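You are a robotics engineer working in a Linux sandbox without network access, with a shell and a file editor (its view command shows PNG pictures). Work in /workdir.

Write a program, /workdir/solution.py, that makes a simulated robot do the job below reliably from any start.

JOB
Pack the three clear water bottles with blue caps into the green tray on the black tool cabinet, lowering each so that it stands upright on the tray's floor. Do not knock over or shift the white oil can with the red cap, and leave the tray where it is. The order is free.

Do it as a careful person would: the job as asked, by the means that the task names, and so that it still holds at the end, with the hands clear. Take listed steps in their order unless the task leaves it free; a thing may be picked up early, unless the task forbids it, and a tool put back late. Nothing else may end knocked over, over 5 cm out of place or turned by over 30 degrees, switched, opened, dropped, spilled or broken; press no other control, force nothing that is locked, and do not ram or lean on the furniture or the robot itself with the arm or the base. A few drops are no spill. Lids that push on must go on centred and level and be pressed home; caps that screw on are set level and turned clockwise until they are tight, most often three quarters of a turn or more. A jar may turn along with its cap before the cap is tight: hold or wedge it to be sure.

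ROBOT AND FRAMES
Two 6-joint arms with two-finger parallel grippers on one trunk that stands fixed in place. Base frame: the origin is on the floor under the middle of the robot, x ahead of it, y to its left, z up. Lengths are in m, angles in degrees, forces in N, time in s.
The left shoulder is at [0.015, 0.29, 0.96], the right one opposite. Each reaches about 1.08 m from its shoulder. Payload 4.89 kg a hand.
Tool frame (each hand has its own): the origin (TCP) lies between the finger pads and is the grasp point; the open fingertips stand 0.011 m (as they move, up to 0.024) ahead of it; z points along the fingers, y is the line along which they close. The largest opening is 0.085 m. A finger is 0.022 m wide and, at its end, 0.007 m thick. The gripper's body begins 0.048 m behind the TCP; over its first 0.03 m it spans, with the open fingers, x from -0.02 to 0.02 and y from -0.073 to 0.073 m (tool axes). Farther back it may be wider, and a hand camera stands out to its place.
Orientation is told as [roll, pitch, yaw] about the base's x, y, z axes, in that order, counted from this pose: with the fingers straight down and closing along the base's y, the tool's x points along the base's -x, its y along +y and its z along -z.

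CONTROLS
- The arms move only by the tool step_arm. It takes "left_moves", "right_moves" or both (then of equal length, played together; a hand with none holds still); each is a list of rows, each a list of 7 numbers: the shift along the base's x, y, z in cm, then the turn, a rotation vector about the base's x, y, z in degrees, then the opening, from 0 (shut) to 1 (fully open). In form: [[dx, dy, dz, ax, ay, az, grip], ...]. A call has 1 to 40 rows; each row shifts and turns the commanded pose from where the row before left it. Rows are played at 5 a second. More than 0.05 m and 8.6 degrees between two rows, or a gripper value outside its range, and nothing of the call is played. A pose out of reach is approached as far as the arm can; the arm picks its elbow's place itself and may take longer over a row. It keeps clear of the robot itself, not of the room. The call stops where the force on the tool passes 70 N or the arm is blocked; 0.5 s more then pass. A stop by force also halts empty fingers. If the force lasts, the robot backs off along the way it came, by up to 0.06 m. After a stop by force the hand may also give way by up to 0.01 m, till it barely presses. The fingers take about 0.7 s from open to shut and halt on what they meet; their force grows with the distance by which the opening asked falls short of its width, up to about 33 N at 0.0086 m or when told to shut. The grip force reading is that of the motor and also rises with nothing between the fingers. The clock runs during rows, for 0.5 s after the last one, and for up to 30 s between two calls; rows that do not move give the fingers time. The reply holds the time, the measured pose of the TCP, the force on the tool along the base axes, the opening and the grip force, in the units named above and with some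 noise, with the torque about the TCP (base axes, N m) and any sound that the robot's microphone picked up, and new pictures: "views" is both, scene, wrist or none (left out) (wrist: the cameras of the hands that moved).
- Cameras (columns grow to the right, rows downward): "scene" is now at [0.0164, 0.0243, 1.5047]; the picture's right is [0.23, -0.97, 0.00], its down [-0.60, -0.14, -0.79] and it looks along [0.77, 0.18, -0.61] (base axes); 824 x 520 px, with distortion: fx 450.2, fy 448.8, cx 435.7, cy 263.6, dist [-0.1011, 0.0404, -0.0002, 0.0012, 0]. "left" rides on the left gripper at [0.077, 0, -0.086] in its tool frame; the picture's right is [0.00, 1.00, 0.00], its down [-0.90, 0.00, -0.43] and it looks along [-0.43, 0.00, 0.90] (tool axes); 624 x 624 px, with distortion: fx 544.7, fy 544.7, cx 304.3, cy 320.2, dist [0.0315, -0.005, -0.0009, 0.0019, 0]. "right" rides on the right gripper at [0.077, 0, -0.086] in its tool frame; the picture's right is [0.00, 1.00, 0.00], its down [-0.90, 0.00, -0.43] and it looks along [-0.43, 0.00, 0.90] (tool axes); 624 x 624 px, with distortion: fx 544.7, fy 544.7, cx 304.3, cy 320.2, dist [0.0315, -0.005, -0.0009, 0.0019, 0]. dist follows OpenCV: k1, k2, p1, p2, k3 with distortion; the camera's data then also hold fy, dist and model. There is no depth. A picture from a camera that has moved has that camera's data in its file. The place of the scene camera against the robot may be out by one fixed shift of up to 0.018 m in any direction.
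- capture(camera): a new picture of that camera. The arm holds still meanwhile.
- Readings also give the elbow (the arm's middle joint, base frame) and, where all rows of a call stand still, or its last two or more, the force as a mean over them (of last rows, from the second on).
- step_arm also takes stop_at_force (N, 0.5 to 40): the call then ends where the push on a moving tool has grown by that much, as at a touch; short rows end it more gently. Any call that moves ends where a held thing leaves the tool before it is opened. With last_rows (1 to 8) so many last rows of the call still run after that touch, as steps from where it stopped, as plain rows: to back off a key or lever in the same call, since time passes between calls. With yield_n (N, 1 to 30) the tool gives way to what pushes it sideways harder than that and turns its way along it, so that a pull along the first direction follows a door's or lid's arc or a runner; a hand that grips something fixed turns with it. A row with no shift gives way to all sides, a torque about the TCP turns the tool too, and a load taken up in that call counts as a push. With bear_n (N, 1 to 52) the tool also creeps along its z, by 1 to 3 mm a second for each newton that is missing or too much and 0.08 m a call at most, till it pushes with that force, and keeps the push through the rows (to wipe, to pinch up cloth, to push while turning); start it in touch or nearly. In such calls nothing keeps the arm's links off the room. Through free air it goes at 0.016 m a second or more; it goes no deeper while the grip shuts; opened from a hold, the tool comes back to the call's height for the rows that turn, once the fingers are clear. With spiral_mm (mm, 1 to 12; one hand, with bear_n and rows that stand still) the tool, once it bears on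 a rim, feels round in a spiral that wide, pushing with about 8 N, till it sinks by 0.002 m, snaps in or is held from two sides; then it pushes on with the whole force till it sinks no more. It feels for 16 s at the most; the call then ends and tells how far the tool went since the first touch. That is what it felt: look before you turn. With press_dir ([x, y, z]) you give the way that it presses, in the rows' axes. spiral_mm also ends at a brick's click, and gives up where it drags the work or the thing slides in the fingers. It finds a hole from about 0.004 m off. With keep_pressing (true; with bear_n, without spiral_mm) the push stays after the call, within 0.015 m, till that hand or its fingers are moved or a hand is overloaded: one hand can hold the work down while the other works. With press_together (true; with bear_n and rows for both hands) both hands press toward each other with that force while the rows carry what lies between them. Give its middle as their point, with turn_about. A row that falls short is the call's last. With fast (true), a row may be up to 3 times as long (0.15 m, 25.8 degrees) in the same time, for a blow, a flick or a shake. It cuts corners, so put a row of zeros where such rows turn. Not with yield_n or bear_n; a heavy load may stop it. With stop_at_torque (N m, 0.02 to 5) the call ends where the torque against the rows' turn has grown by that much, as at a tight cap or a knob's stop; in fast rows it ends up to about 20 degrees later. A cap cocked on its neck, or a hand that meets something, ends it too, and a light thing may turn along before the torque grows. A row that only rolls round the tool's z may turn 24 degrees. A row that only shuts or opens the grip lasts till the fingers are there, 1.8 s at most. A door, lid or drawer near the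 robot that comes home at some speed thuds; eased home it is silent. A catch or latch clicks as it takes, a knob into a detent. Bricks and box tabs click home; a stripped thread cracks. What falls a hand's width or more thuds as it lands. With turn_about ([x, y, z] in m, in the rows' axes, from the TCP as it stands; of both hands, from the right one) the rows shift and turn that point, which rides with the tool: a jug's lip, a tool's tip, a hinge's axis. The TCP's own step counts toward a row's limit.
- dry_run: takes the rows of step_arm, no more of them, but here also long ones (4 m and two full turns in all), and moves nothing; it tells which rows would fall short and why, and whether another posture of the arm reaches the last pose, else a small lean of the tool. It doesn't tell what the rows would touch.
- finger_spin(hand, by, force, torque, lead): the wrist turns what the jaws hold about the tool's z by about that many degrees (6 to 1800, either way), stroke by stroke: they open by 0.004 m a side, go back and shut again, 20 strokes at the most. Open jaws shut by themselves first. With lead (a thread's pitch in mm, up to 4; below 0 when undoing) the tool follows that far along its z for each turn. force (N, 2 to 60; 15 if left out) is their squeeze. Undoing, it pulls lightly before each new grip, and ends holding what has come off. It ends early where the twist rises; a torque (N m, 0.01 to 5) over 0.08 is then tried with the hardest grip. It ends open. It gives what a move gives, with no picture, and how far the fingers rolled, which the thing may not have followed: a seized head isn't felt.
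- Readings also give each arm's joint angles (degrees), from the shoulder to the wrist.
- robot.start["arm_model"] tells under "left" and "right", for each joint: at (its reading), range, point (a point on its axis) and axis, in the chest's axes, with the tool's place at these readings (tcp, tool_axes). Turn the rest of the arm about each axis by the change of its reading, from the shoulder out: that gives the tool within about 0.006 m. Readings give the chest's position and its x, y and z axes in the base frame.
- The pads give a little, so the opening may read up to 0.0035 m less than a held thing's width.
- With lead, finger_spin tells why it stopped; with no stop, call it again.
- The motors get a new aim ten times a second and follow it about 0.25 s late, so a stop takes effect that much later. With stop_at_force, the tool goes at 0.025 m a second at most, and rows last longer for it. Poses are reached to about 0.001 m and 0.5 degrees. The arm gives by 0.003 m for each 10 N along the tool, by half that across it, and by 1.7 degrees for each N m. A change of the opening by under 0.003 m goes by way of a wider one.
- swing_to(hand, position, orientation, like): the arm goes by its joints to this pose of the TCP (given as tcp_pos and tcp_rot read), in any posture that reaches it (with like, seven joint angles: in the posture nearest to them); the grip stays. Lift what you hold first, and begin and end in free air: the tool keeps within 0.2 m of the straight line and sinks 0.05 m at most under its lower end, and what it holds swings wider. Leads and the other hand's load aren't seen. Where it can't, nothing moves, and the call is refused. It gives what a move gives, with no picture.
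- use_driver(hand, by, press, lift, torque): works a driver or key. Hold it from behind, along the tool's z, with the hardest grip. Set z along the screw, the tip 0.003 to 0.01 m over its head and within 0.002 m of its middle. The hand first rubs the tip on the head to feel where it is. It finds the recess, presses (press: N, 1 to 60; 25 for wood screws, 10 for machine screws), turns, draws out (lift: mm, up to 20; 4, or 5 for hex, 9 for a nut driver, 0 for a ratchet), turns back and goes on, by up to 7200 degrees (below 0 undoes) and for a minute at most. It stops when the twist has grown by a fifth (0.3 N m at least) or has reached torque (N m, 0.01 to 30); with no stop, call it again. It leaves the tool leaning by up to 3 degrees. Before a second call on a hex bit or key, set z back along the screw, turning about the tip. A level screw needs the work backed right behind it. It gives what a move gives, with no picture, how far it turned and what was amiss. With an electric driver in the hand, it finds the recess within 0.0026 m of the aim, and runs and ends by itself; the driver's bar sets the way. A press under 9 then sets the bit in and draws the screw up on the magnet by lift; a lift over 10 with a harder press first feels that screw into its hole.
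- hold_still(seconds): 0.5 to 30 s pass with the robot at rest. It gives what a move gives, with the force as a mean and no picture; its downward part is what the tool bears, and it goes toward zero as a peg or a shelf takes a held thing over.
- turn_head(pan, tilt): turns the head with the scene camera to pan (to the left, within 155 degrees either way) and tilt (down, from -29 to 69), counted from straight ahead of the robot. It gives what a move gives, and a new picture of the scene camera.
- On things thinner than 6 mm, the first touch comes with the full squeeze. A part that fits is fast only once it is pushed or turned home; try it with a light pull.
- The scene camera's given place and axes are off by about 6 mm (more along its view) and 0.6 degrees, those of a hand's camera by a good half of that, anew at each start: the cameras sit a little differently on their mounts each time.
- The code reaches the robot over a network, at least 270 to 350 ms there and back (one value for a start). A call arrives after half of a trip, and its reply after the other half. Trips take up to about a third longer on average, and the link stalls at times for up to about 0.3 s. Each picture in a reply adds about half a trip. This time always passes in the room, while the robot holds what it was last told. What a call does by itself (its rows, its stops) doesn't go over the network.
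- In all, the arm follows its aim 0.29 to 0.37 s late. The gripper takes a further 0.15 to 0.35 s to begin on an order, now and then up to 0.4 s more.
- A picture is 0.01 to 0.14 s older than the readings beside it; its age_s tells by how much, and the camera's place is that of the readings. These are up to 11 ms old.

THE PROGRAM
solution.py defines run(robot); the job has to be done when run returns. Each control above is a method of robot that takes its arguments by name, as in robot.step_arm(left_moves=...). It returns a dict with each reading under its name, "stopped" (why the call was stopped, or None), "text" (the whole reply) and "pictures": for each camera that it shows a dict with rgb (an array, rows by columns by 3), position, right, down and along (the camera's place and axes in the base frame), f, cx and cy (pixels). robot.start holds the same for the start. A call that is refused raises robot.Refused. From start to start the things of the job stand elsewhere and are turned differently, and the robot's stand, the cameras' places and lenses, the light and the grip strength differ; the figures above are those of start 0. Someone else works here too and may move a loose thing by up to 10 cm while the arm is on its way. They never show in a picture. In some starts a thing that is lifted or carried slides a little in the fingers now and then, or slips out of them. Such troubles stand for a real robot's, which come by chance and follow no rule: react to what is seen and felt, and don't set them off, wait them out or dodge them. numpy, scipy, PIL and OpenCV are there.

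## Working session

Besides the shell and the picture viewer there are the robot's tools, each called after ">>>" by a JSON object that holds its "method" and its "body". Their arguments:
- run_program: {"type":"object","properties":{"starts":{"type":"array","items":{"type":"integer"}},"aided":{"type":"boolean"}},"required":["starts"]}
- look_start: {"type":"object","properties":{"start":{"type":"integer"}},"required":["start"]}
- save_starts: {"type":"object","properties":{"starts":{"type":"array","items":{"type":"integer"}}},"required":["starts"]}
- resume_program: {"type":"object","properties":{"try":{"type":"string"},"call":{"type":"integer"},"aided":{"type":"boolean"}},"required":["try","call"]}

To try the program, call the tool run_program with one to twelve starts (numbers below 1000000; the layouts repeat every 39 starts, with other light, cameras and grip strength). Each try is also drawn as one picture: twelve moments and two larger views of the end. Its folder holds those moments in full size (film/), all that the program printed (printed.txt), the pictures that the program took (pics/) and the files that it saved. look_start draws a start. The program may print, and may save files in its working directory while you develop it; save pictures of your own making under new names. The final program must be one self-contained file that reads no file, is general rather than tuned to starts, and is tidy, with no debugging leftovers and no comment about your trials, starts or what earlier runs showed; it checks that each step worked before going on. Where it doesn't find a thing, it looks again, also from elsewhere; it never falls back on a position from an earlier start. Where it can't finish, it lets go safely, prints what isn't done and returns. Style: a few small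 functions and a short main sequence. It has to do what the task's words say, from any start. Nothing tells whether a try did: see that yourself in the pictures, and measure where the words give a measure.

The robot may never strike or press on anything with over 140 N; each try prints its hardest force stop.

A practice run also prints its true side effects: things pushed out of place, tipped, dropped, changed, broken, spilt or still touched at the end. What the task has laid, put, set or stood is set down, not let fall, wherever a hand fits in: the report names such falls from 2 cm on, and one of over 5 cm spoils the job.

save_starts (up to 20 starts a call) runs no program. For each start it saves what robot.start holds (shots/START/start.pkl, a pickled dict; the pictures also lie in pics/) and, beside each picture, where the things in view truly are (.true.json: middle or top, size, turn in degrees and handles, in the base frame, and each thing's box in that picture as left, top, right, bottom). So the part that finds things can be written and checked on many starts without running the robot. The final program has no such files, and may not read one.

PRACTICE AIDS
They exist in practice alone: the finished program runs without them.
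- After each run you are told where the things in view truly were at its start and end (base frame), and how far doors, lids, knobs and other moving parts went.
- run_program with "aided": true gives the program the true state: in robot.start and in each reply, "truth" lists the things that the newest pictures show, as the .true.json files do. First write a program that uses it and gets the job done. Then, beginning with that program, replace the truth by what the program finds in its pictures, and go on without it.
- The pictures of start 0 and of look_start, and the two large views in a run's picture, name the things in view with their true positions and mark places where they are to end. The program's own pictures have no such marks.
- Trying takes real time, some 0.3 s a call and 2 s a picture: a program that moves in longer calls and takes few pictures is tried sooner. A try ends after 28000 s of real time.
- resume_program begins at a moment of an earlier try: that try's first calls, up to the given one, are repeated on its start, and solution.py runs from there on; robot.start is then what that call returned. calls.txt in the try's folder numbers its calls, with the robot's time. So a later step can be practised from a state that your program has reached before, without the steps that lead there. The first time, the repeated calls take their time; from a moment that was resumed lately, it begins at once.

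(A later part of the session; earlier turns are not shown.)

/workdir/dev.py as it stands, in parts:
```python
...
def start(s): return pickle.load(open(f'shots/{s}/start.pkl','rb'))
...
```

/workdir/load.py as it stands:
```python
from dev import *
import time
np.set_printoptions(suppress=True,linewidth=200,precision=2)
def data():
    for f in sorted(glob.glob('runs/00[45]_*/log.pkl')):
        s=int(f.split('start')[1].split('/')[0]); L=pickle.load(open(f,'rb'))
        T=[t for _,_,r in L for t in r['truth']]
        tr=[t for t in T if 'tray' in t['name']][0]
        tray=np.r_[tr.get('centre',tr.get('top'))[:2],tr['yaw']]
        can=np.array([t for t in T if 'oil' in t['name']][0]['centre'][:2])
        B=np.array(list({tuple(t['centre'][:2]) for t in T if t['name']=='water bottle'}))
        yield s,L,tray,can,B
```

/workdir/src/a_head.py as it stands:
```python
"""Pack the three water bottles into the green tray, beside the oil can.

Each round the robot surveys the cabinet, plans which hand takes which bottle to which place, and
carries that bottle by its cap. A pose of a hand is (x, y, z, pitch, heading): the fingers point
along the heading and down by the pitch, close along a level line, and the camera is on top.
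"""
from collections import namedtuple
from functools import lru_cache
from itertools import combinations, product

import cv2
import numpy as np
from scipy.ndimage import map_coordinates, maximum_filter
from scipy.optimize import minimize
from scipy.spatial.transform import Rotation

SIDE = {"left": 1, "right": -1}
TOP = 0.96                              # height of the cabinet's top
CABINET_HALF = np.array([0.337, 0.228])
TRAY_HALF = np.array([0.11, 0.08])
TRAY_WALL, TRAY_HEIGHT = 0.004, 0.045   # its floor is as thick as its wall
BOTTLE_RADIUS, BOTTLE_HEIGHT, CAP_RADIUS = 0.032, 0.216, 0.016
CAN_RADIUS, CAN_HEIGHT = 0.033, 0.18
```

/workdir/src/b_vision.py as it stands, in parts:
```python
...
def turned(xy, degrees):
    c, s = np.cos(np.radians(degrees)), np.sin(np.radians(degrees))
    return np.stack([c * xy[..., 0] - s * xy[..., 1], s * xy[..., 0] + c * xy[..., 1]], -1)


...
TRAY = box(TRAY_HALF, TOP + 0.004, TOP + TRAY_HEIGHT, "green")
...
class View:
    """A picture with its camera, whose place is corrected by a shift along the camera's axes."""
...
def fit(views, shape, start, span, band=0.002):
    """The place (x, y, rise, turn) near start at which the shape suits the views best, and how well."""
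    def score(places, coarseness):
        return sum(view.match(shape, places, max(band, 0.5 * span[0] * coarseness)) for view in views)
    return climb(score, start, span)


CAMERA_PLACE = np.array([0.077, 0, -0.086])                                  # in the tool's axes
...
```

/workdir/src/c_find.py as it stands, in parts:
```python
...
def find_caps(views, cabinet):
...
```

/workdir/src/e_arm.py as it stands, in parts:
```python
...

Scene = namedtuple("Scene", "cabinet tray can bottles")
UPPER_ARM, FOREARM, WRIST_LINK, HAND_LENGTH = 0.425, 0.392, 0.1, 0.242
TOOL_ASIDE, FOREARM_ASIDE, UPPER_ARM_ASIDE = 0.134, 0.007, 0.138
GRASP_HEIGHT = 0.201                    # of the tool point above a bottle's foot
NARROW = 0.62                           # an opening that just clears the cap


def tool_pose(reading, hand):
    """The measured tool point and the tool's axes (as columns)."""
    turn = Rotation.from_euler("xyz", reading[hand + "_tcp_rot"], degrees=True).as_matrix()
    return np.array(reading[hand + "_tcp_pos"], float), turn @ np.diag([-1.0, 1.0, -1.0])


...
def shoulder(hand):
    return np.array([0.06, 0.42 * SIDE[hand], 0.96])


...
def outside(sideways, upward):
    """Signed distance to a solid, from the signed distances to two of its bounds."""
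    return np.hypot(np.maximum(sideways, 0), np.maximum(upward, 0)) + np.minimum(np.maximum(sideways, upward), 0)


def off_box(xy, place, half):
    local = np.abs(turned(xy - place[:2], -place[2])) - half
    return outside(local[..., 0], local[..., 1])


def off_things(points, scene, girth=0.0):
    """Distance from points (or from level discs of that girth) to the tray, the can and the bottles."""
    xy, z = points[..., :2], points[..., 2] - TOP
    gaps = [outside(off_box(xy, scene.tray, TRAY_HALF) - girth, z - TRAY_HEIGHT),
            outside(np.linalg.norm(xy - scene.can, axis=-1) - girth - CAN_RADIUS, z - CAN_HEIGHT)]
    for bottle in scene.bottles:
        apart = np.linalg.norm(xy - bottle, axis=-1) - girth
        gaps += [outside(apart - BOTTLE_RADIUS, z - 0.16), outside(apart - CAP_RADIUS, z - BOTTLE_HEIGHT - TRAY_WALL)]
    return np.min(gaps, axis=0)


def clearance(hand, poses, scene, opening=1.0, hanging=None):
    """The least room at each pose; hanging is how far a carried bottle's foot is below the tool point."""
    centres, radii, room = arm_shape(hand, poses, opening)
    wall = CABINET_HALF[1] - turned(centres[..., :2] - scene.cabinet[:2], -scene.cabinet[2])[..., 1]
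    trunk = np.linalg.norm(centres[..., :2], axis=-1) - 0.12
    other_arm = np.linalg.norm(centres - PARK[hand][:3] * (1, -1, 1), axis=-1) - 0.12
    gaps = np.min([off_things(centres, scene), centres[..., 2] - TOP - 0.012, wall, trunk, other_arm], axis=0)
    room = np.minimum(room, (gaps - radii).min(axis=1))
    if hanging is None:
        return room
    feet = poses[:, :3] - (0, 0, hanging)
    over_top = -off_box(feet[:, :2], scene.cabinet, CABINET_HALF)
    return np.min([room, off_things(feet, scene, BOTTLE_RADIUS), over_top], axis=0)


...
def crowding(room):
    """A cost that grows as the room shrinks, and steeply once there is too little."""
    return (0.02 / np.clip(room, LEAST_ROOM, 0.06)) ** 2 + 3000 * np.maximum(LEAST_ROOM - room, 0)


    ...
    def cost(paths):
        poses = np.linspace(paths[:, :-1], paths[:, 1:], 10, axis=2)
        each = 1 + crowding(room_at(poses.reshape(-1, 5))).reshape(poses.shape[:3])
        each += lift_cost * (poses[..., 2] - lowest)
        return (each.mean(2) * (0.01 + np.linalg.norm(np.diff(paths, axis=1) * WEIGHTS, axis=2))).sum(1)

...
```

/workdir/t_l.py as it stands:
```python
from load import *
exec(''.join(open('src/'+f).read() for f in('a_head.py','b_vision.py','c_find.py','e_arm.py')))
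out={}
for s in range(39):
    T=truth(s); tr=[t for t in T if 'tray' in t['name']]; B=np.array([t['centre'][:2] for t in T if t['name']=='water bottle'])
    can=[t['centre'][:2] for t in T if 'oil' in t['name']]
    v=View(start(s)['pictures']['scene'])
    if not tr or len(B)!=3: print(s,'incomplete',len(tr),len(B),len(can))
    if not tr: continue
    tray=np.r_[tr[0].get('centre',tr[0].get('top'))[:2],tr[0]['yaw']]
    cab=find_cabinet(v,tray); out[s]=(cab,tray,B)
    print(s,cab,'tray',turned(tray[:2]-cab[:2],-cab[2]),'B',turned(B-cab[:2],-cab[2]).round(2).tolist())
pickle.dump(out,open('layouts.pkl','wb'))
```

View /workdir/v/a.png

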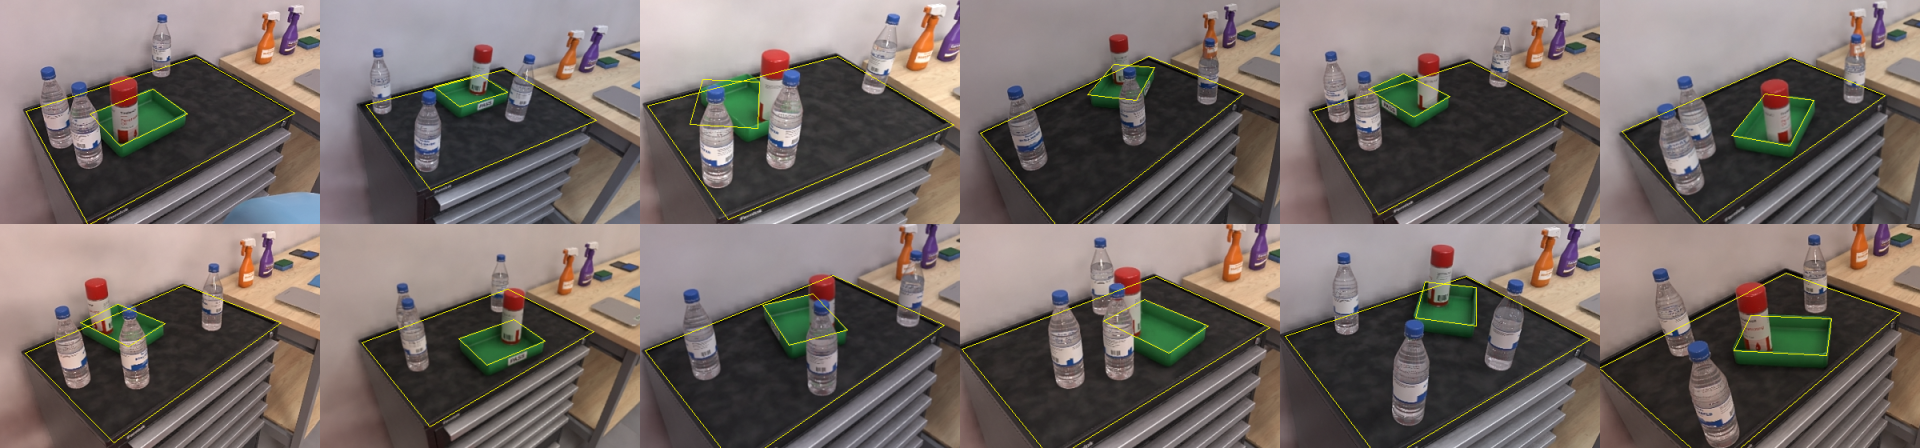

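```bash
cd /workdir && python3 - <<'E'
s=open('t_l.py').read()
s=s.replace('''    if not tr: continue
    tray=np.r_[tr[0].get('centre',tr[0].get('top'))[:2],tr[0]['yaw']]
''','''    c=[t for t in T if 'oil' in t['name']][0] if can else None
    tray=np.r_[tr[0].get('centre',tr[0].get('top'))[:2],tr[0]['yaw']] if tr else np.r_[np.array(c['centre'][:2])+turned(np.array([.06,.03]),c['yaw']),c['yaw']]
''')
open('t_l.py','w').write(s)
s=open('src/e_arm.py').read()
s=s.replace('''Scene = namedtuple("Scene", "cabinet tray can bottles")
''','''Scene = namedtuple("Scene", "cabinet tray can bottles")      # tray is None until it has been seen from near
''')
s=s.replace('''GRASP_HEIGHT = 0.201                    # of the tool point above a bottle's foot
NARROW = 0.62                           # an opening that just clears the cap
''','''GRASP_HEIGHT = 0.204                    # of the tool point above a bottle's foot
SHUT_ON_CAP, NARROW = 0.38, 0.65        # openings that hold the cap and that just clear it
''')
s=s.replace('''    xy, z = points[..., :2], points[..., 2] - TOP
    gaps =''','''    xy, z = points[..., :2], points[..., 2] - TOP
    if scene.tray is None:
        return outside(off_box(xy, scene.cabinet, CABINET_HALF), z - BOTTLE_HEIGHT - 0.01)
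    gaps =''')
s=s.replace('''    wall = CABINET_HALF[1] - turned(centres[..., :2] - scene.cabinet[:2], -scene.cabinet[2])[..., 1]
''','''    local = turned(centres[..., :2] - scene.cabinet[:2], -scene.cabinet[2])
    wall = CABINET_HALF[1] - local[..., 1]
    bench = outside(outside(CABINET_HALF[0] + 0.08 - local[..., 0], -0.05 - local[..., 1]), centres[..., 2] - TOP - 0.27)
''')
s=s.replace("wall, trunk, other_arm]","wall, bench, trunk, other_arm]")
open('src/e_arm.py','w').write(s)
E
python3 t_l.py | grep -E '^(16|28|29|32) '
cat > src/f_plan.py <<'E'


# ---------------------------------------------------------------- planning

Move = namedtuple("Move", "hand bottle take leave")     # a bottle's index and the poses that take and leave it
PITCHES, HEADINGS = np.arange(10, 56, 5.0), np.arange(-150, 70, 5.0)
OVER_RIM = TRAY_HEIGHT + 0.014          # height of a carried bottle's foot while it crosses the tray's wall
RELAY_COST = 6.0


def in_tray(scene, xy):
    return off_box(xy, scene.tray, TRAY_HALF) < 0


def ground(scene, xy):
    return TOP + TRAY_WALL * in_tray(scene, xy)


def free_slots(scene):
    """Places in the tray for the loose bottles, as far from each other and from all else as can be."""
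    packed = [bottle for bottle in scene.bottles if in_tray(scene, bottle)]
    fixed = turned(np.array([scene.can, *packed]) - scene.tray[:2], -scene.tray[2])
    bounds = TRAY_HALF - TRAY_WALL - BOTTLE_RADIUS

    def gaps(flat):
        slots = flat.reshape(-1, 2)
        pairs = np.array([a - b for a, b in [*combinations(slots, 2), *product(slots, fixed)]])
        return np.r_[np.linalg.norm(pairs, axis=1) - 2 * BOTTLE_RADIUS, (bounds - np.abs(slots)).ravel()]

    guesses = np.random.default_rng(0).uniform(-bounds, bounds, (30, len(scene.bottles) - len(packed), 2))
    best = min((minimize(lambda flat: np.logaddexp.reduce(-gaps(flat) / 0.002), guess.ravel()) for guess in guesses),
               key=lambda result: result.fun).x
    return turned(best.reshape(-1, 2), scene.tray[2]) + scene.tray[:2], gaps(best).min()


def raised(poses, rise):
    return poses + (0, 0, rise, 0, 0)


def drawn_back(poses, share=1.0):
    """The poses from which the fingers go to a cap, and to which they withdraw."""
    back = poses.copy()
    back[..., :2] -= share * turned(np.array([0.04, 0]), poses[..., 4])
    return raised(back, share * 0.065)


def holds(hand, xy, scene, others, opening):
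    """For each pitch the roomiest pose that holds a bottle standing at xy among the others, and its cost."""
    angles = np.array(list(product(PITCHES, SIDE[hand] * HEADINGS)))
    poses = np.c_[np.tile(np.r_[xy, ground(scene, xy) + GRASP_HEIGHT], (len(angles), 1)), angles]
    scene = scene._replace(bottles=others)
    room = np.min([clearance(hand, drawn_back(poses, share), scene, opening) for share in (0, 0.5, 1)]
                  + [clearance(hand, raised(poses, OVER_RIM), scene, SHUT_ON_CAP)], axis=0)
    outward = np.degrees(np.arctan2(*(xy - shoulder(hand)[:2])[::-1])) - 15 * SIDE[hand]
    costs = crowding(room) + ((angles[:, 0] - 35) / 60) ** 2 + ((angles[:, 1] - outward) / 150) ** 2
    best = costs.reshape(len(PITCHES), -1).argmin(axis=1) + len(HEADINGS) * np.arange(len(PITCHES))
    return poses[best], costs[best]


def plans(scene, slots):
    """The cost of the whole job for each first step: (cost, bottle, slot or None for a relay, hand, pitch's index)."""
    places = [*scene.bottles, *slots]

    @lru_cache(None)
    def costs(place, others):
        opening = NARROW if in_tray(scene, places[place]) else 1.0
        return np.array([holds(hand, places[place], scene, [places[k] for k in others], opening)[1] for hand in SIDE])

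    @lru_cache(None)
    def steps(taken):
        options = []
        for bottle, slot in product(taken, range(len(scene.bottles), len(places))):
            if slot in taken or in_tray(scene, places[bottle]):
                continue
            others = taken - {bottle}
            take, leave = costs(bottle, others), costs(slot, others)
            rest = min((option[0] for option in steps(others | {slot})), default=0)
            options.append((rest + take.min() + leave.min() + RELAY_COST, bottle, slot, None))
            options += [(rest + cost.min(), bottle, slot, hand) for hand, cost in zip(SIDE, take + leave)]
        return sorted(options, key=lambda option: option[0])

    return steps(frozenset(range(len(scene.bottles)))), places
E
cat > t_p.py <<'E'
from load import *
import sys
exec(''.join(open('src/'+f).read() for f in('a_head.py','b_vision.py','c_find.py','e_arm.py','f_plan.py')))
Ls=pickle.load(open('layouts.pkl','rb'))
for s in [int(a) for a in sys.argv[1:]] or range(39):
    cab,tray,B=Ls[s]; scene=Scene(cab,tray,tray[:2]+turned(np.array([-.06,-.03]),tray[2]),list(B))
    t0=time.time(); txt=''
    for r in range(3):
        slots,gap=free_slots(scene); opts,places=plans(scene,slots); c,b,sl,h=opts[0]
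        others=[x for k,x in enumerate(scene.bottles) if k!=b]
        if r==0: txt+='%5.1f gap %.1f '%(c,gap*1000)
        if h:
            tk,a=holds(h,places[b],scene,others,1.); lv,bb=holds(h,places[sl],scene,others,NARROW); k=(a+bb).argmin()
            txt+='| %s b%d p%d h%4d %4d c %.1f %.1f '%(h[0],b,tk[k,3],tk[k,4],lv[k,4],a[k],bb[k])
        else:
            txt+='| RELAY b%d '%b+' '.join('%s %.1f %.1f'%(h[0],holds(h,places[b],scene,others,1.)[1].min(),holds(h,places[sl],scene,others,NARROW)[1].min()) for h in SIDE)
        nb=list(scene.bottles); nb[b]=places[sl]; scene=scene._replace(bottles=nb)
    print('%2d'%s,txt,'%.0fs'%(time.time()-t0),flush=True)
E
export OMP_NUM_THREADS=1; (python3 t_p.py $(seq 0 19) > v/p1.txt &) ; python3 t_p.py $(seq 20 38) > v/p2.txt; sleep 20; cat v/p1.txt v/p2.txt
```

```text
16 incomplete 0 3 1
16 [  0.8    0.11 -44.95] tray [0.11 0.1 ] B [[0.26, -0.15], [-0.03, -0.12], [-0.26, 0.0]]
28 incomplete 0 3 1
28 [  0.81   0.09 -44.5 ] tray [-0.05  0.09] B [[0.23, -0.1], [-0.0, -0.17], [-0.26, -0.05]]
29 incomplete 0 3 1
29 [  0.85   0.15 -44.58] tray [-0.01 -0.09] B [[0.26, -0.15], [-0.29, -0.1], [-0.2, -0.02]]
32 incomplete 0 3 1
32 [  0.85   0.14 -44.5 ] tray [ 0.01 -0.04] B [[0.27, -0.08], [-0.19, -0.1], [-0.24, 0.08]]
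 0   2.0 gap 11.0 | r b0 p35 h  35   50 c 0.1 0.2 | l b1 p55 h -25  -25 c 0.2 0.9 | r b2 p35 h  65   80 c 0.1 0.4  9s
 1   2.7 gap 11.0 | r b1 p50 h  65    0 c 0.3 0.5 | r b0 p35 h   0   65 c 0.2 0.6 | r b2 p45 h  30  120 c 0.1 0.9  10s
 2   4.3 gap 11.0 | r b0 p35 h  45   65 c 0.1 0.1 | l b2 p50 h -10  -40 c 2.0 0.9 | l b1 p30 h -40  -50 c 0.1 1.0  12s
 3   2.0 gap 11.0 | l b2 p40 h -30  -40 c 0.1 0.5 | r b0 p35 h  40   50 c 0.1 0.1 | l b1 p30 h -45  -60 c 0.1 1.1  15s
 4   2.3 gap 11.0 | l b2 p35 h -20  -25 c 0.1 0.2 | r b0 p30 h  40   60 c 0.1 0.6 | r b1 p40 h  55   45 c 0.1 1.1  15s
 5   2.1 gap 11.0 | l b1 p40 h -50  -25 c 0.1 0.3 | r b0 p35 h  45   50 c 0.1 0.5 | l b2 p45 h -50  -25 c 0.2 0.9  14s
 6   3.9 gap 11.0 | l b1 p45 h -45  -30 c 0.1 0.3 | r b0 p35 h  45   40 c 0.1 0.6 | l b2 p50 h  -5  -25 c 2.2 0.6  11s
 7   3.8 gap 11.0 | r b0 p30 h  40   50 c 0.1 0.3 | l b1 p35 h -50  -30 c 0.1 0.7 | r b2 p25 h  55   40 c 2.1 0.5  10s
 8   1.6 gap 11.0 | l b2 p45 h -25  -45 c 0.1 0.2 | r b0 p35 h  40   50 c 0.1 0.4 | r b1 p35 h  70  105 c 0.1 0.6  10s
 9   2.1 gap 11.0 | r b1 p35 h  70   45 c 0.1 0.3 | l b2 p35 h -15  -40 c 0.4 0.4 | r b0 p40 h  30   40 c 0.1 0.8  10s
10   1.8 gap 11.0 | l b2 p35 h -20  -40 c 0.1 0.3 | r b0 p40 h  30   40 c 0.1 0.7 | l b1 p35 h -45  -25 c 0.1 0.4  10s
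11  65.6 gap 11.0 | l b2 p35 h -15  -50 c 0.2 0.1 | r b1 p40 h  85   40 c 0.2 0.4 | l b0 p55 h -10  -60 c 63.3 1.5  12s
12   3.0 gap 11.0 | r b1 p35 h  60   50 c 0.1 0.7 | l b2 p35 h -30  -40 c 0.1 0.4 | r b0 p30 h  30   50 c 0.5 1.2  15s
13   2.0 gap 11.0 | l b1 p35 h -45  -50 c 0.1 0.5 | r b0 p35 h  30   40 c 0.1 0.1 | l b2 p30 h -40  -70 c 0.1 1.1  14s
14  40.8 gap 11.0 | l b2 p55 h   0  -50 c 39.0 0.3 | r b0 p35 h  40   65 c 0.1 0.2 | l b1 p40 h -35  -45 c 0.1 1.0  15s
15   1.7 gap 11.0 | r b0 p35 h  35   70 c 0.1 0.3 | l b1 p40 h -45  -25 c 0.1 0.6 | r b2 p30 h  65   45 c 0.2 0.4  15s
16   2.3 gap 11.0 | r b2 p20 h  80   45 c 0.2 0.7 | l b1 p40 h -45  -35 c 0.1 0.5 | r b0 p40 h  35   40 c 0.1 0.7  15s
17   9.3 gap 11.0 | l b1 p50 h -50  -20 c 0.2 0.7 | r b0 p20 h  30   50 c 6.2 0.7 | r b2 p40 h  70   40 c 0.1 1.4  15s
18  96.9 gap 11.0 | l b0 p45 h -10  -70 c 94.8 0.3 | r b1 p40 h  60   50 c 0.2 0.1 | l b2 p40 h -15  -65 c 0.4 1.1  13s
19   2.0 gap 11.0 | l b2 p35 h -30  -45 c 0.1 0.1 | r b0 p40 h  30   50 c 0.1 0.4 | r b1 p40 h  65   80 c 0.1 1.1  14s
20   2.7 gap 11.0 | r b2 p35 h  60   45 c 0.1 0.5 | r b0 p40 h  35   60 c 0.1 0.5 | r b1 p40 h  70   40 c 0.1 1.3  11s
21   2.4 gap 11.0 | l b2 p40 h -30  -25 c 0.1 0.3 | l b1 p40 h -50  -20 c 0.1 0.5 | r b0 p30 h  45   70 c 0.1 1.3  10s
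22   5.5 gap 11.0 | l b1 p30 h -25  -20 c 0.1 1.1 | l b2 p40 h  -5  -30 c 0.4 0.5 | r b0 p20 h  30   55 c 2.0 1.3  13s
23   4.2 gap 11.0 | l b1 p40 h -25  -40 c 0.1 0.2 | r b0 p40 h  35   40 c 0.1 0.6 | l b2 p55 h -10  -30 c 2.3 0.8  13s
24   3.2 gap 11.0 | l b1 p35 h -35  -25 c 0.1 0.3 | r b0 p20 h  55   45 c 0.2 1.4 | l b2 p55 h  -5  -20 c 0.6 0.7  14s
25   3.0 gap 11.0 | l b2 p40 h -25  -35 c 0.1 0.8 | l b1 p35 h -45  -30 c 0.1 0.2 | r b0 p30 h  45   40 c 0.1 1.6  12s
26   3.6 gap 11.0 | l b2 p45 h -20  -80 c 0.3 0.3 | r b1 p40 h  80   45 c 0.4 0.2 | l b0 p25 h -35  -70 c 1.4 1.0  10s
27   6.7 gap 11.0 | l b1 p35 h -55  -40 c 0.1 0.2 | r b0 p35 h  35   45 c 0.1 0.5 | l b2 p55 h -10  -30 c 4.8 0.9  9s
28   2.6 gap 11.0 | l b2 p45 h -35  -25 c 0.1 0.3 | l b1 p40 h -50  -20 c 0.1 0.5 | r b0 p25 h  45   75 c 0.1 1.3  9s
29   2.5 gap 11.0 | l b1 p45 h -20  -65 c 0.1 0.2 | r b0 p30 h  40   40 c 0.1 0.8 | l b2 p35 h -30  -25 c 0.1 1.2  9s
30   2.5 gap 11.0 | r b0 p30 h  35   75 c 0.1 0.4 | l b1 p30 h -55  -30 c 0.1 1.1 | r b2 p25 h  60   60 c 0.3 0.4  9s
31   1.8 gap 11.0 | l b2 p45 h -35  -60 c 0.2 0.3 | r b0 p40 h  40   45 c 0.1 0.6 | r b1 p40 h  70   90 c 0.2 0.4  11s
32   2.4 gap 11.0 | l b2 p40 h -20  -60 c 0.1 0.2 | r b0 p30 h  40   40 c 0.1 0.8 | l b1 p35 h -35  -25 c 0.1 1.1  15s
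33   3.4 gap 11.0 | l b1 p35 h -20  -55 c 0.2 0.2 | r b2 p30 h  65   40 c 0.2 0.8 | l b0 p20 h -35  -40 c 1.2 0.9  15s
34 101.5 gap 11.0 | r b1 p35 h  80   65 c 0.1 0.1 | l b2 p55 h   0  -35 c 98.7 0.9 | l b0 p35 h -25  -45 c 0.6 1.1  15s
35   4.5 gap 11.0 | l b1 p40 h -35  -50 c 0.1 0.4 | r b2 p25 h  55   45 c 1.5 0.9 | r b0 p20 h  40   65 c 0.8 0.9  15s
36   2.3 gap 11.0 | l b2 p40 h -25  -30 c 0.1 0.2 | r b0 p35 h  35   60 c 0.1 0.5 | l b1 p40 h -50  -45 c 0.1 1.3  15s
37   1.9 gap 11.0 | l b1 p35 h -30  -30 c 0.1 0.4 | r b0 p35 h  45   45 c 0.1 0.8 | l b2 p40 h -40  -20 c 0.1 0.4  14s
38   3.6 gap 11.0 | l b0 p45 h -20  -60 c 1.9 0.3 | r b1 p40 h  75   40 c 0.1 0.7 | r b2 p35 h  65   80 c 0.1 0.4  13s
```

```bash
cd /workdir && cat > t_o.py <<'E'
from load import *
exec(''.join(open('src/'+f).read() for f in('a_head.py','b_vision.py','c_find.py','e_arm.py')))
SH=pickle.load(open('sh.pkl','rb')); Ls=pickle.load(open('layouts.pkl','rb'))
print(list(SH.items())[0])
E=[];O=[]
for s,L,tray,can,B in data():
    st=start(s)
    for tag,cam,r in L:
        if cam=='scene' or tag=='park': continue
        p0=st['pictures'][cam]; pos,ax=tool_pose(st,cam)
        off=pos-(p0['position']-ax@CAMERA_PLACE)
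        v=View(r['pictures'][cam],np.median(np.array(SH[s,cam])[...,:3].reshape(-1,3),axis=0))
        caps=find_caps([v],Ls[s][0])
        print(s,cam,tag,' '.join(('%.2f'%sh)+('*' if np.linalg.norm(B-x,axis=1).min()<.015 else '') +'(%.2f)'%np.linalg.norm(np.r_[x,1.17]-v.position) for x,sh in caps[:4]))
        if tag=='near':
            pl,sh=fit([v],TRAY,np.r_[tray[:2],0,tray[2]],(.008,.008,0,3))
            E.append((pl[:2]-tray[:2])*1000); O.append(off*1000)
E=np.array(E);O=np.array(O)
print('rms without',np.sqrt((E**2).mean(0)),'with',np.sqrt(((E+O[:,:2])**2).mean(0)),'off',np.sqrt((O**2).mean(0)))
E
python3 t_o.py
```

```text
((1, 'left'), array([0., 0., 0.]))
1 left far 1.00*(0.37) 1.00*(0.38) 0.27(0.55) 0.25(0.34)
1 left near 1.00*(0.22) 0.56*(0.25) 0.29(0.38) 0.16(0.23)
1 right far 1.00*(0.61) 0.66*(0.66) 0.36(0.51) 0.31(0.41)
1 right near 0.78*(0.38) 0.38(0.33) 0.13(0.28) 0.14(0.31)
6 left far 1.00*(0.32) 0.99*(0.57) 0.39(0.45) 0.11(0.30)
6 left near 0.36(0.28) 0.33*(0.36) 0.00(0.35) 0.00(0.33)
6 right far 1.00*(0.37) 0.80*(0.69) 0.24(0.52) 0.19(0.33)
6 right near 0.86*(0.25) 0.14(0.22) 0.00(0.30) 0.00(0.29)
12 left far 1.00*(0.42) 0.99*(0.33) 0.25(0.35) 0.09(0.58)
12 left near 0.18(0.41) 0.23(0.24) 0.00(0.30) 0.00(0.27)
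12 right far 1.00*(0.39) 0.32(0.39) 0.24*(0.49) 0.15(0.33)
12 right near 1.00*(0.22) 0.00(0.32) 0.00(0.31) 0.00(0.31)
16 left far 1.00*(0.66) 0.81*(0.44) 0.58*(0.31) 0.37(0.37)
16 left near 0.10(0.33) 0.00(0.41) 0.00(0.39) 0.00(0.37)
16 right far 1.00*(0.32) 0.75*(0.43) 0.26(0.36) 0.08(0.31)
16 right near 0.07(0.22) 0.00(0.49) 0.00(0.48) 0.00(0.47)
22 left far 1.00*(0.41) 1.00*(0.34) 0.38(0.57) 0.28(0.35)
22 left near 0.75*(0.21) 0.43(0.40) 0.23(0.23) 0.00(0.33)
22 right far 0.98*(0.64) 1.00*(0.53) 0.26(0.38) 0.20(0.46)
22 right near 0.19(0.28) 0.14(0.24) 0.03(0.29) 0.00(0.25)
29 left far 1.00*(0.41) 1.00*(0.34) 0.22(0.54) 0.11(0.31)
29 left near 0.42*(0.26) 0.16(0.34) 0.05(0.23) 0.03(0.36)
29 right far 1.00*(0.63) 0.72*(0.62) 0.28(0.48) 0.24(0.48)
29 right near 0.24(0.30) 0.00(0.38) 0.00(0.39) 0.00(0.40)
3 left far 1.00*(0.35) 0.95*(0.43) 0.39(0.53) 0.46*(0.70)
3 left near 0.42(0.34) 0.42*(0.21) 0.05(0.22) 0.00(0.32)
3 right far 1.00*(0.37) 0.97*(0.42) 0.76*(0.53) 0.30(0.36)
3 right near 0.35(0.26) 0.12(0.22) 0.00(0.36) 0.00(0.35)
33 left far 1.00*(0.38) 0.39(0.54) 0.35*(0.71) 0.19(0.36)
33 left near 0.38(0.37) 0.11(0.23) 0.00(0.26) 0.00(0.25)
33 right far 0.55*(0.61) 0.34(0.47) 0.28(0.57) 0.18(0.53)
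33 right near 0.39(0.35) 0.43(0.37) 0.27(0.31) 0.00(0.38)
36 left far 1.00*(0.32) 0.96*(0.46) 0.35(0.38) 0.30(0.55)
36 left near 0.27(0.23) 0.32(0.36) 0.11(0.22) 0.00(0.27)
36 right far 1.00*(0.41) 0.67*(0.64) 0.58*(0.39) 0.32(0.48)
36 right near 0.42*(0.23) 0.01(0.22) 0.02(0.22) 0.00(0.42)
38 left far 0.98*(0.52) 0.96*(0.33) 0.99*(0.38) 0.16(0.40)
38 left near 1.00*(0.22) 0.13(0.27) 0.10(0.28) 0.01(0.31)
38 right far 1.00*(0.50) 1.00*(0.58) 0.50*(0.67) 0.31(0.41)
38 right near 0.59*(0.29) 0.18(0.34) 0.22(0.25) 0.03(0.27)
7 left far 1.00*(0.32) 0.76*(0.53) 0.25(0.42) 0.09(0.30)
7 left near 0.29(0.25) 0.17(0.23) 0.00(0.43) 0.00(0.40)
7 right far 1.00*(0.35) 0.99*(0.66) 0.44(0.50) 0.31(0.32)
7 right near 0.39*(0.21) 0.00(0.46) 0.00(0.45) 0.00(0.44)
8 left far 0.97*(0.33) 0.58*(0.44) 0.48*(0.66) 0.15(0.35)
8 left near 0.20(0.33) 0.15(0.26) 0.00(0.27) 0.00(0.26)
8 right far 1.00*(0.47) 0.64*(0.65) 0.18(0.55) 0.16(0.37)
8 right near 0.39*(0.41) 0.28(0.34) 0.32(0.30) 0.01(0.34)
rms without [1.52 1.86] with [1.39 1.48] off [0.91 0.92 0.24]
```

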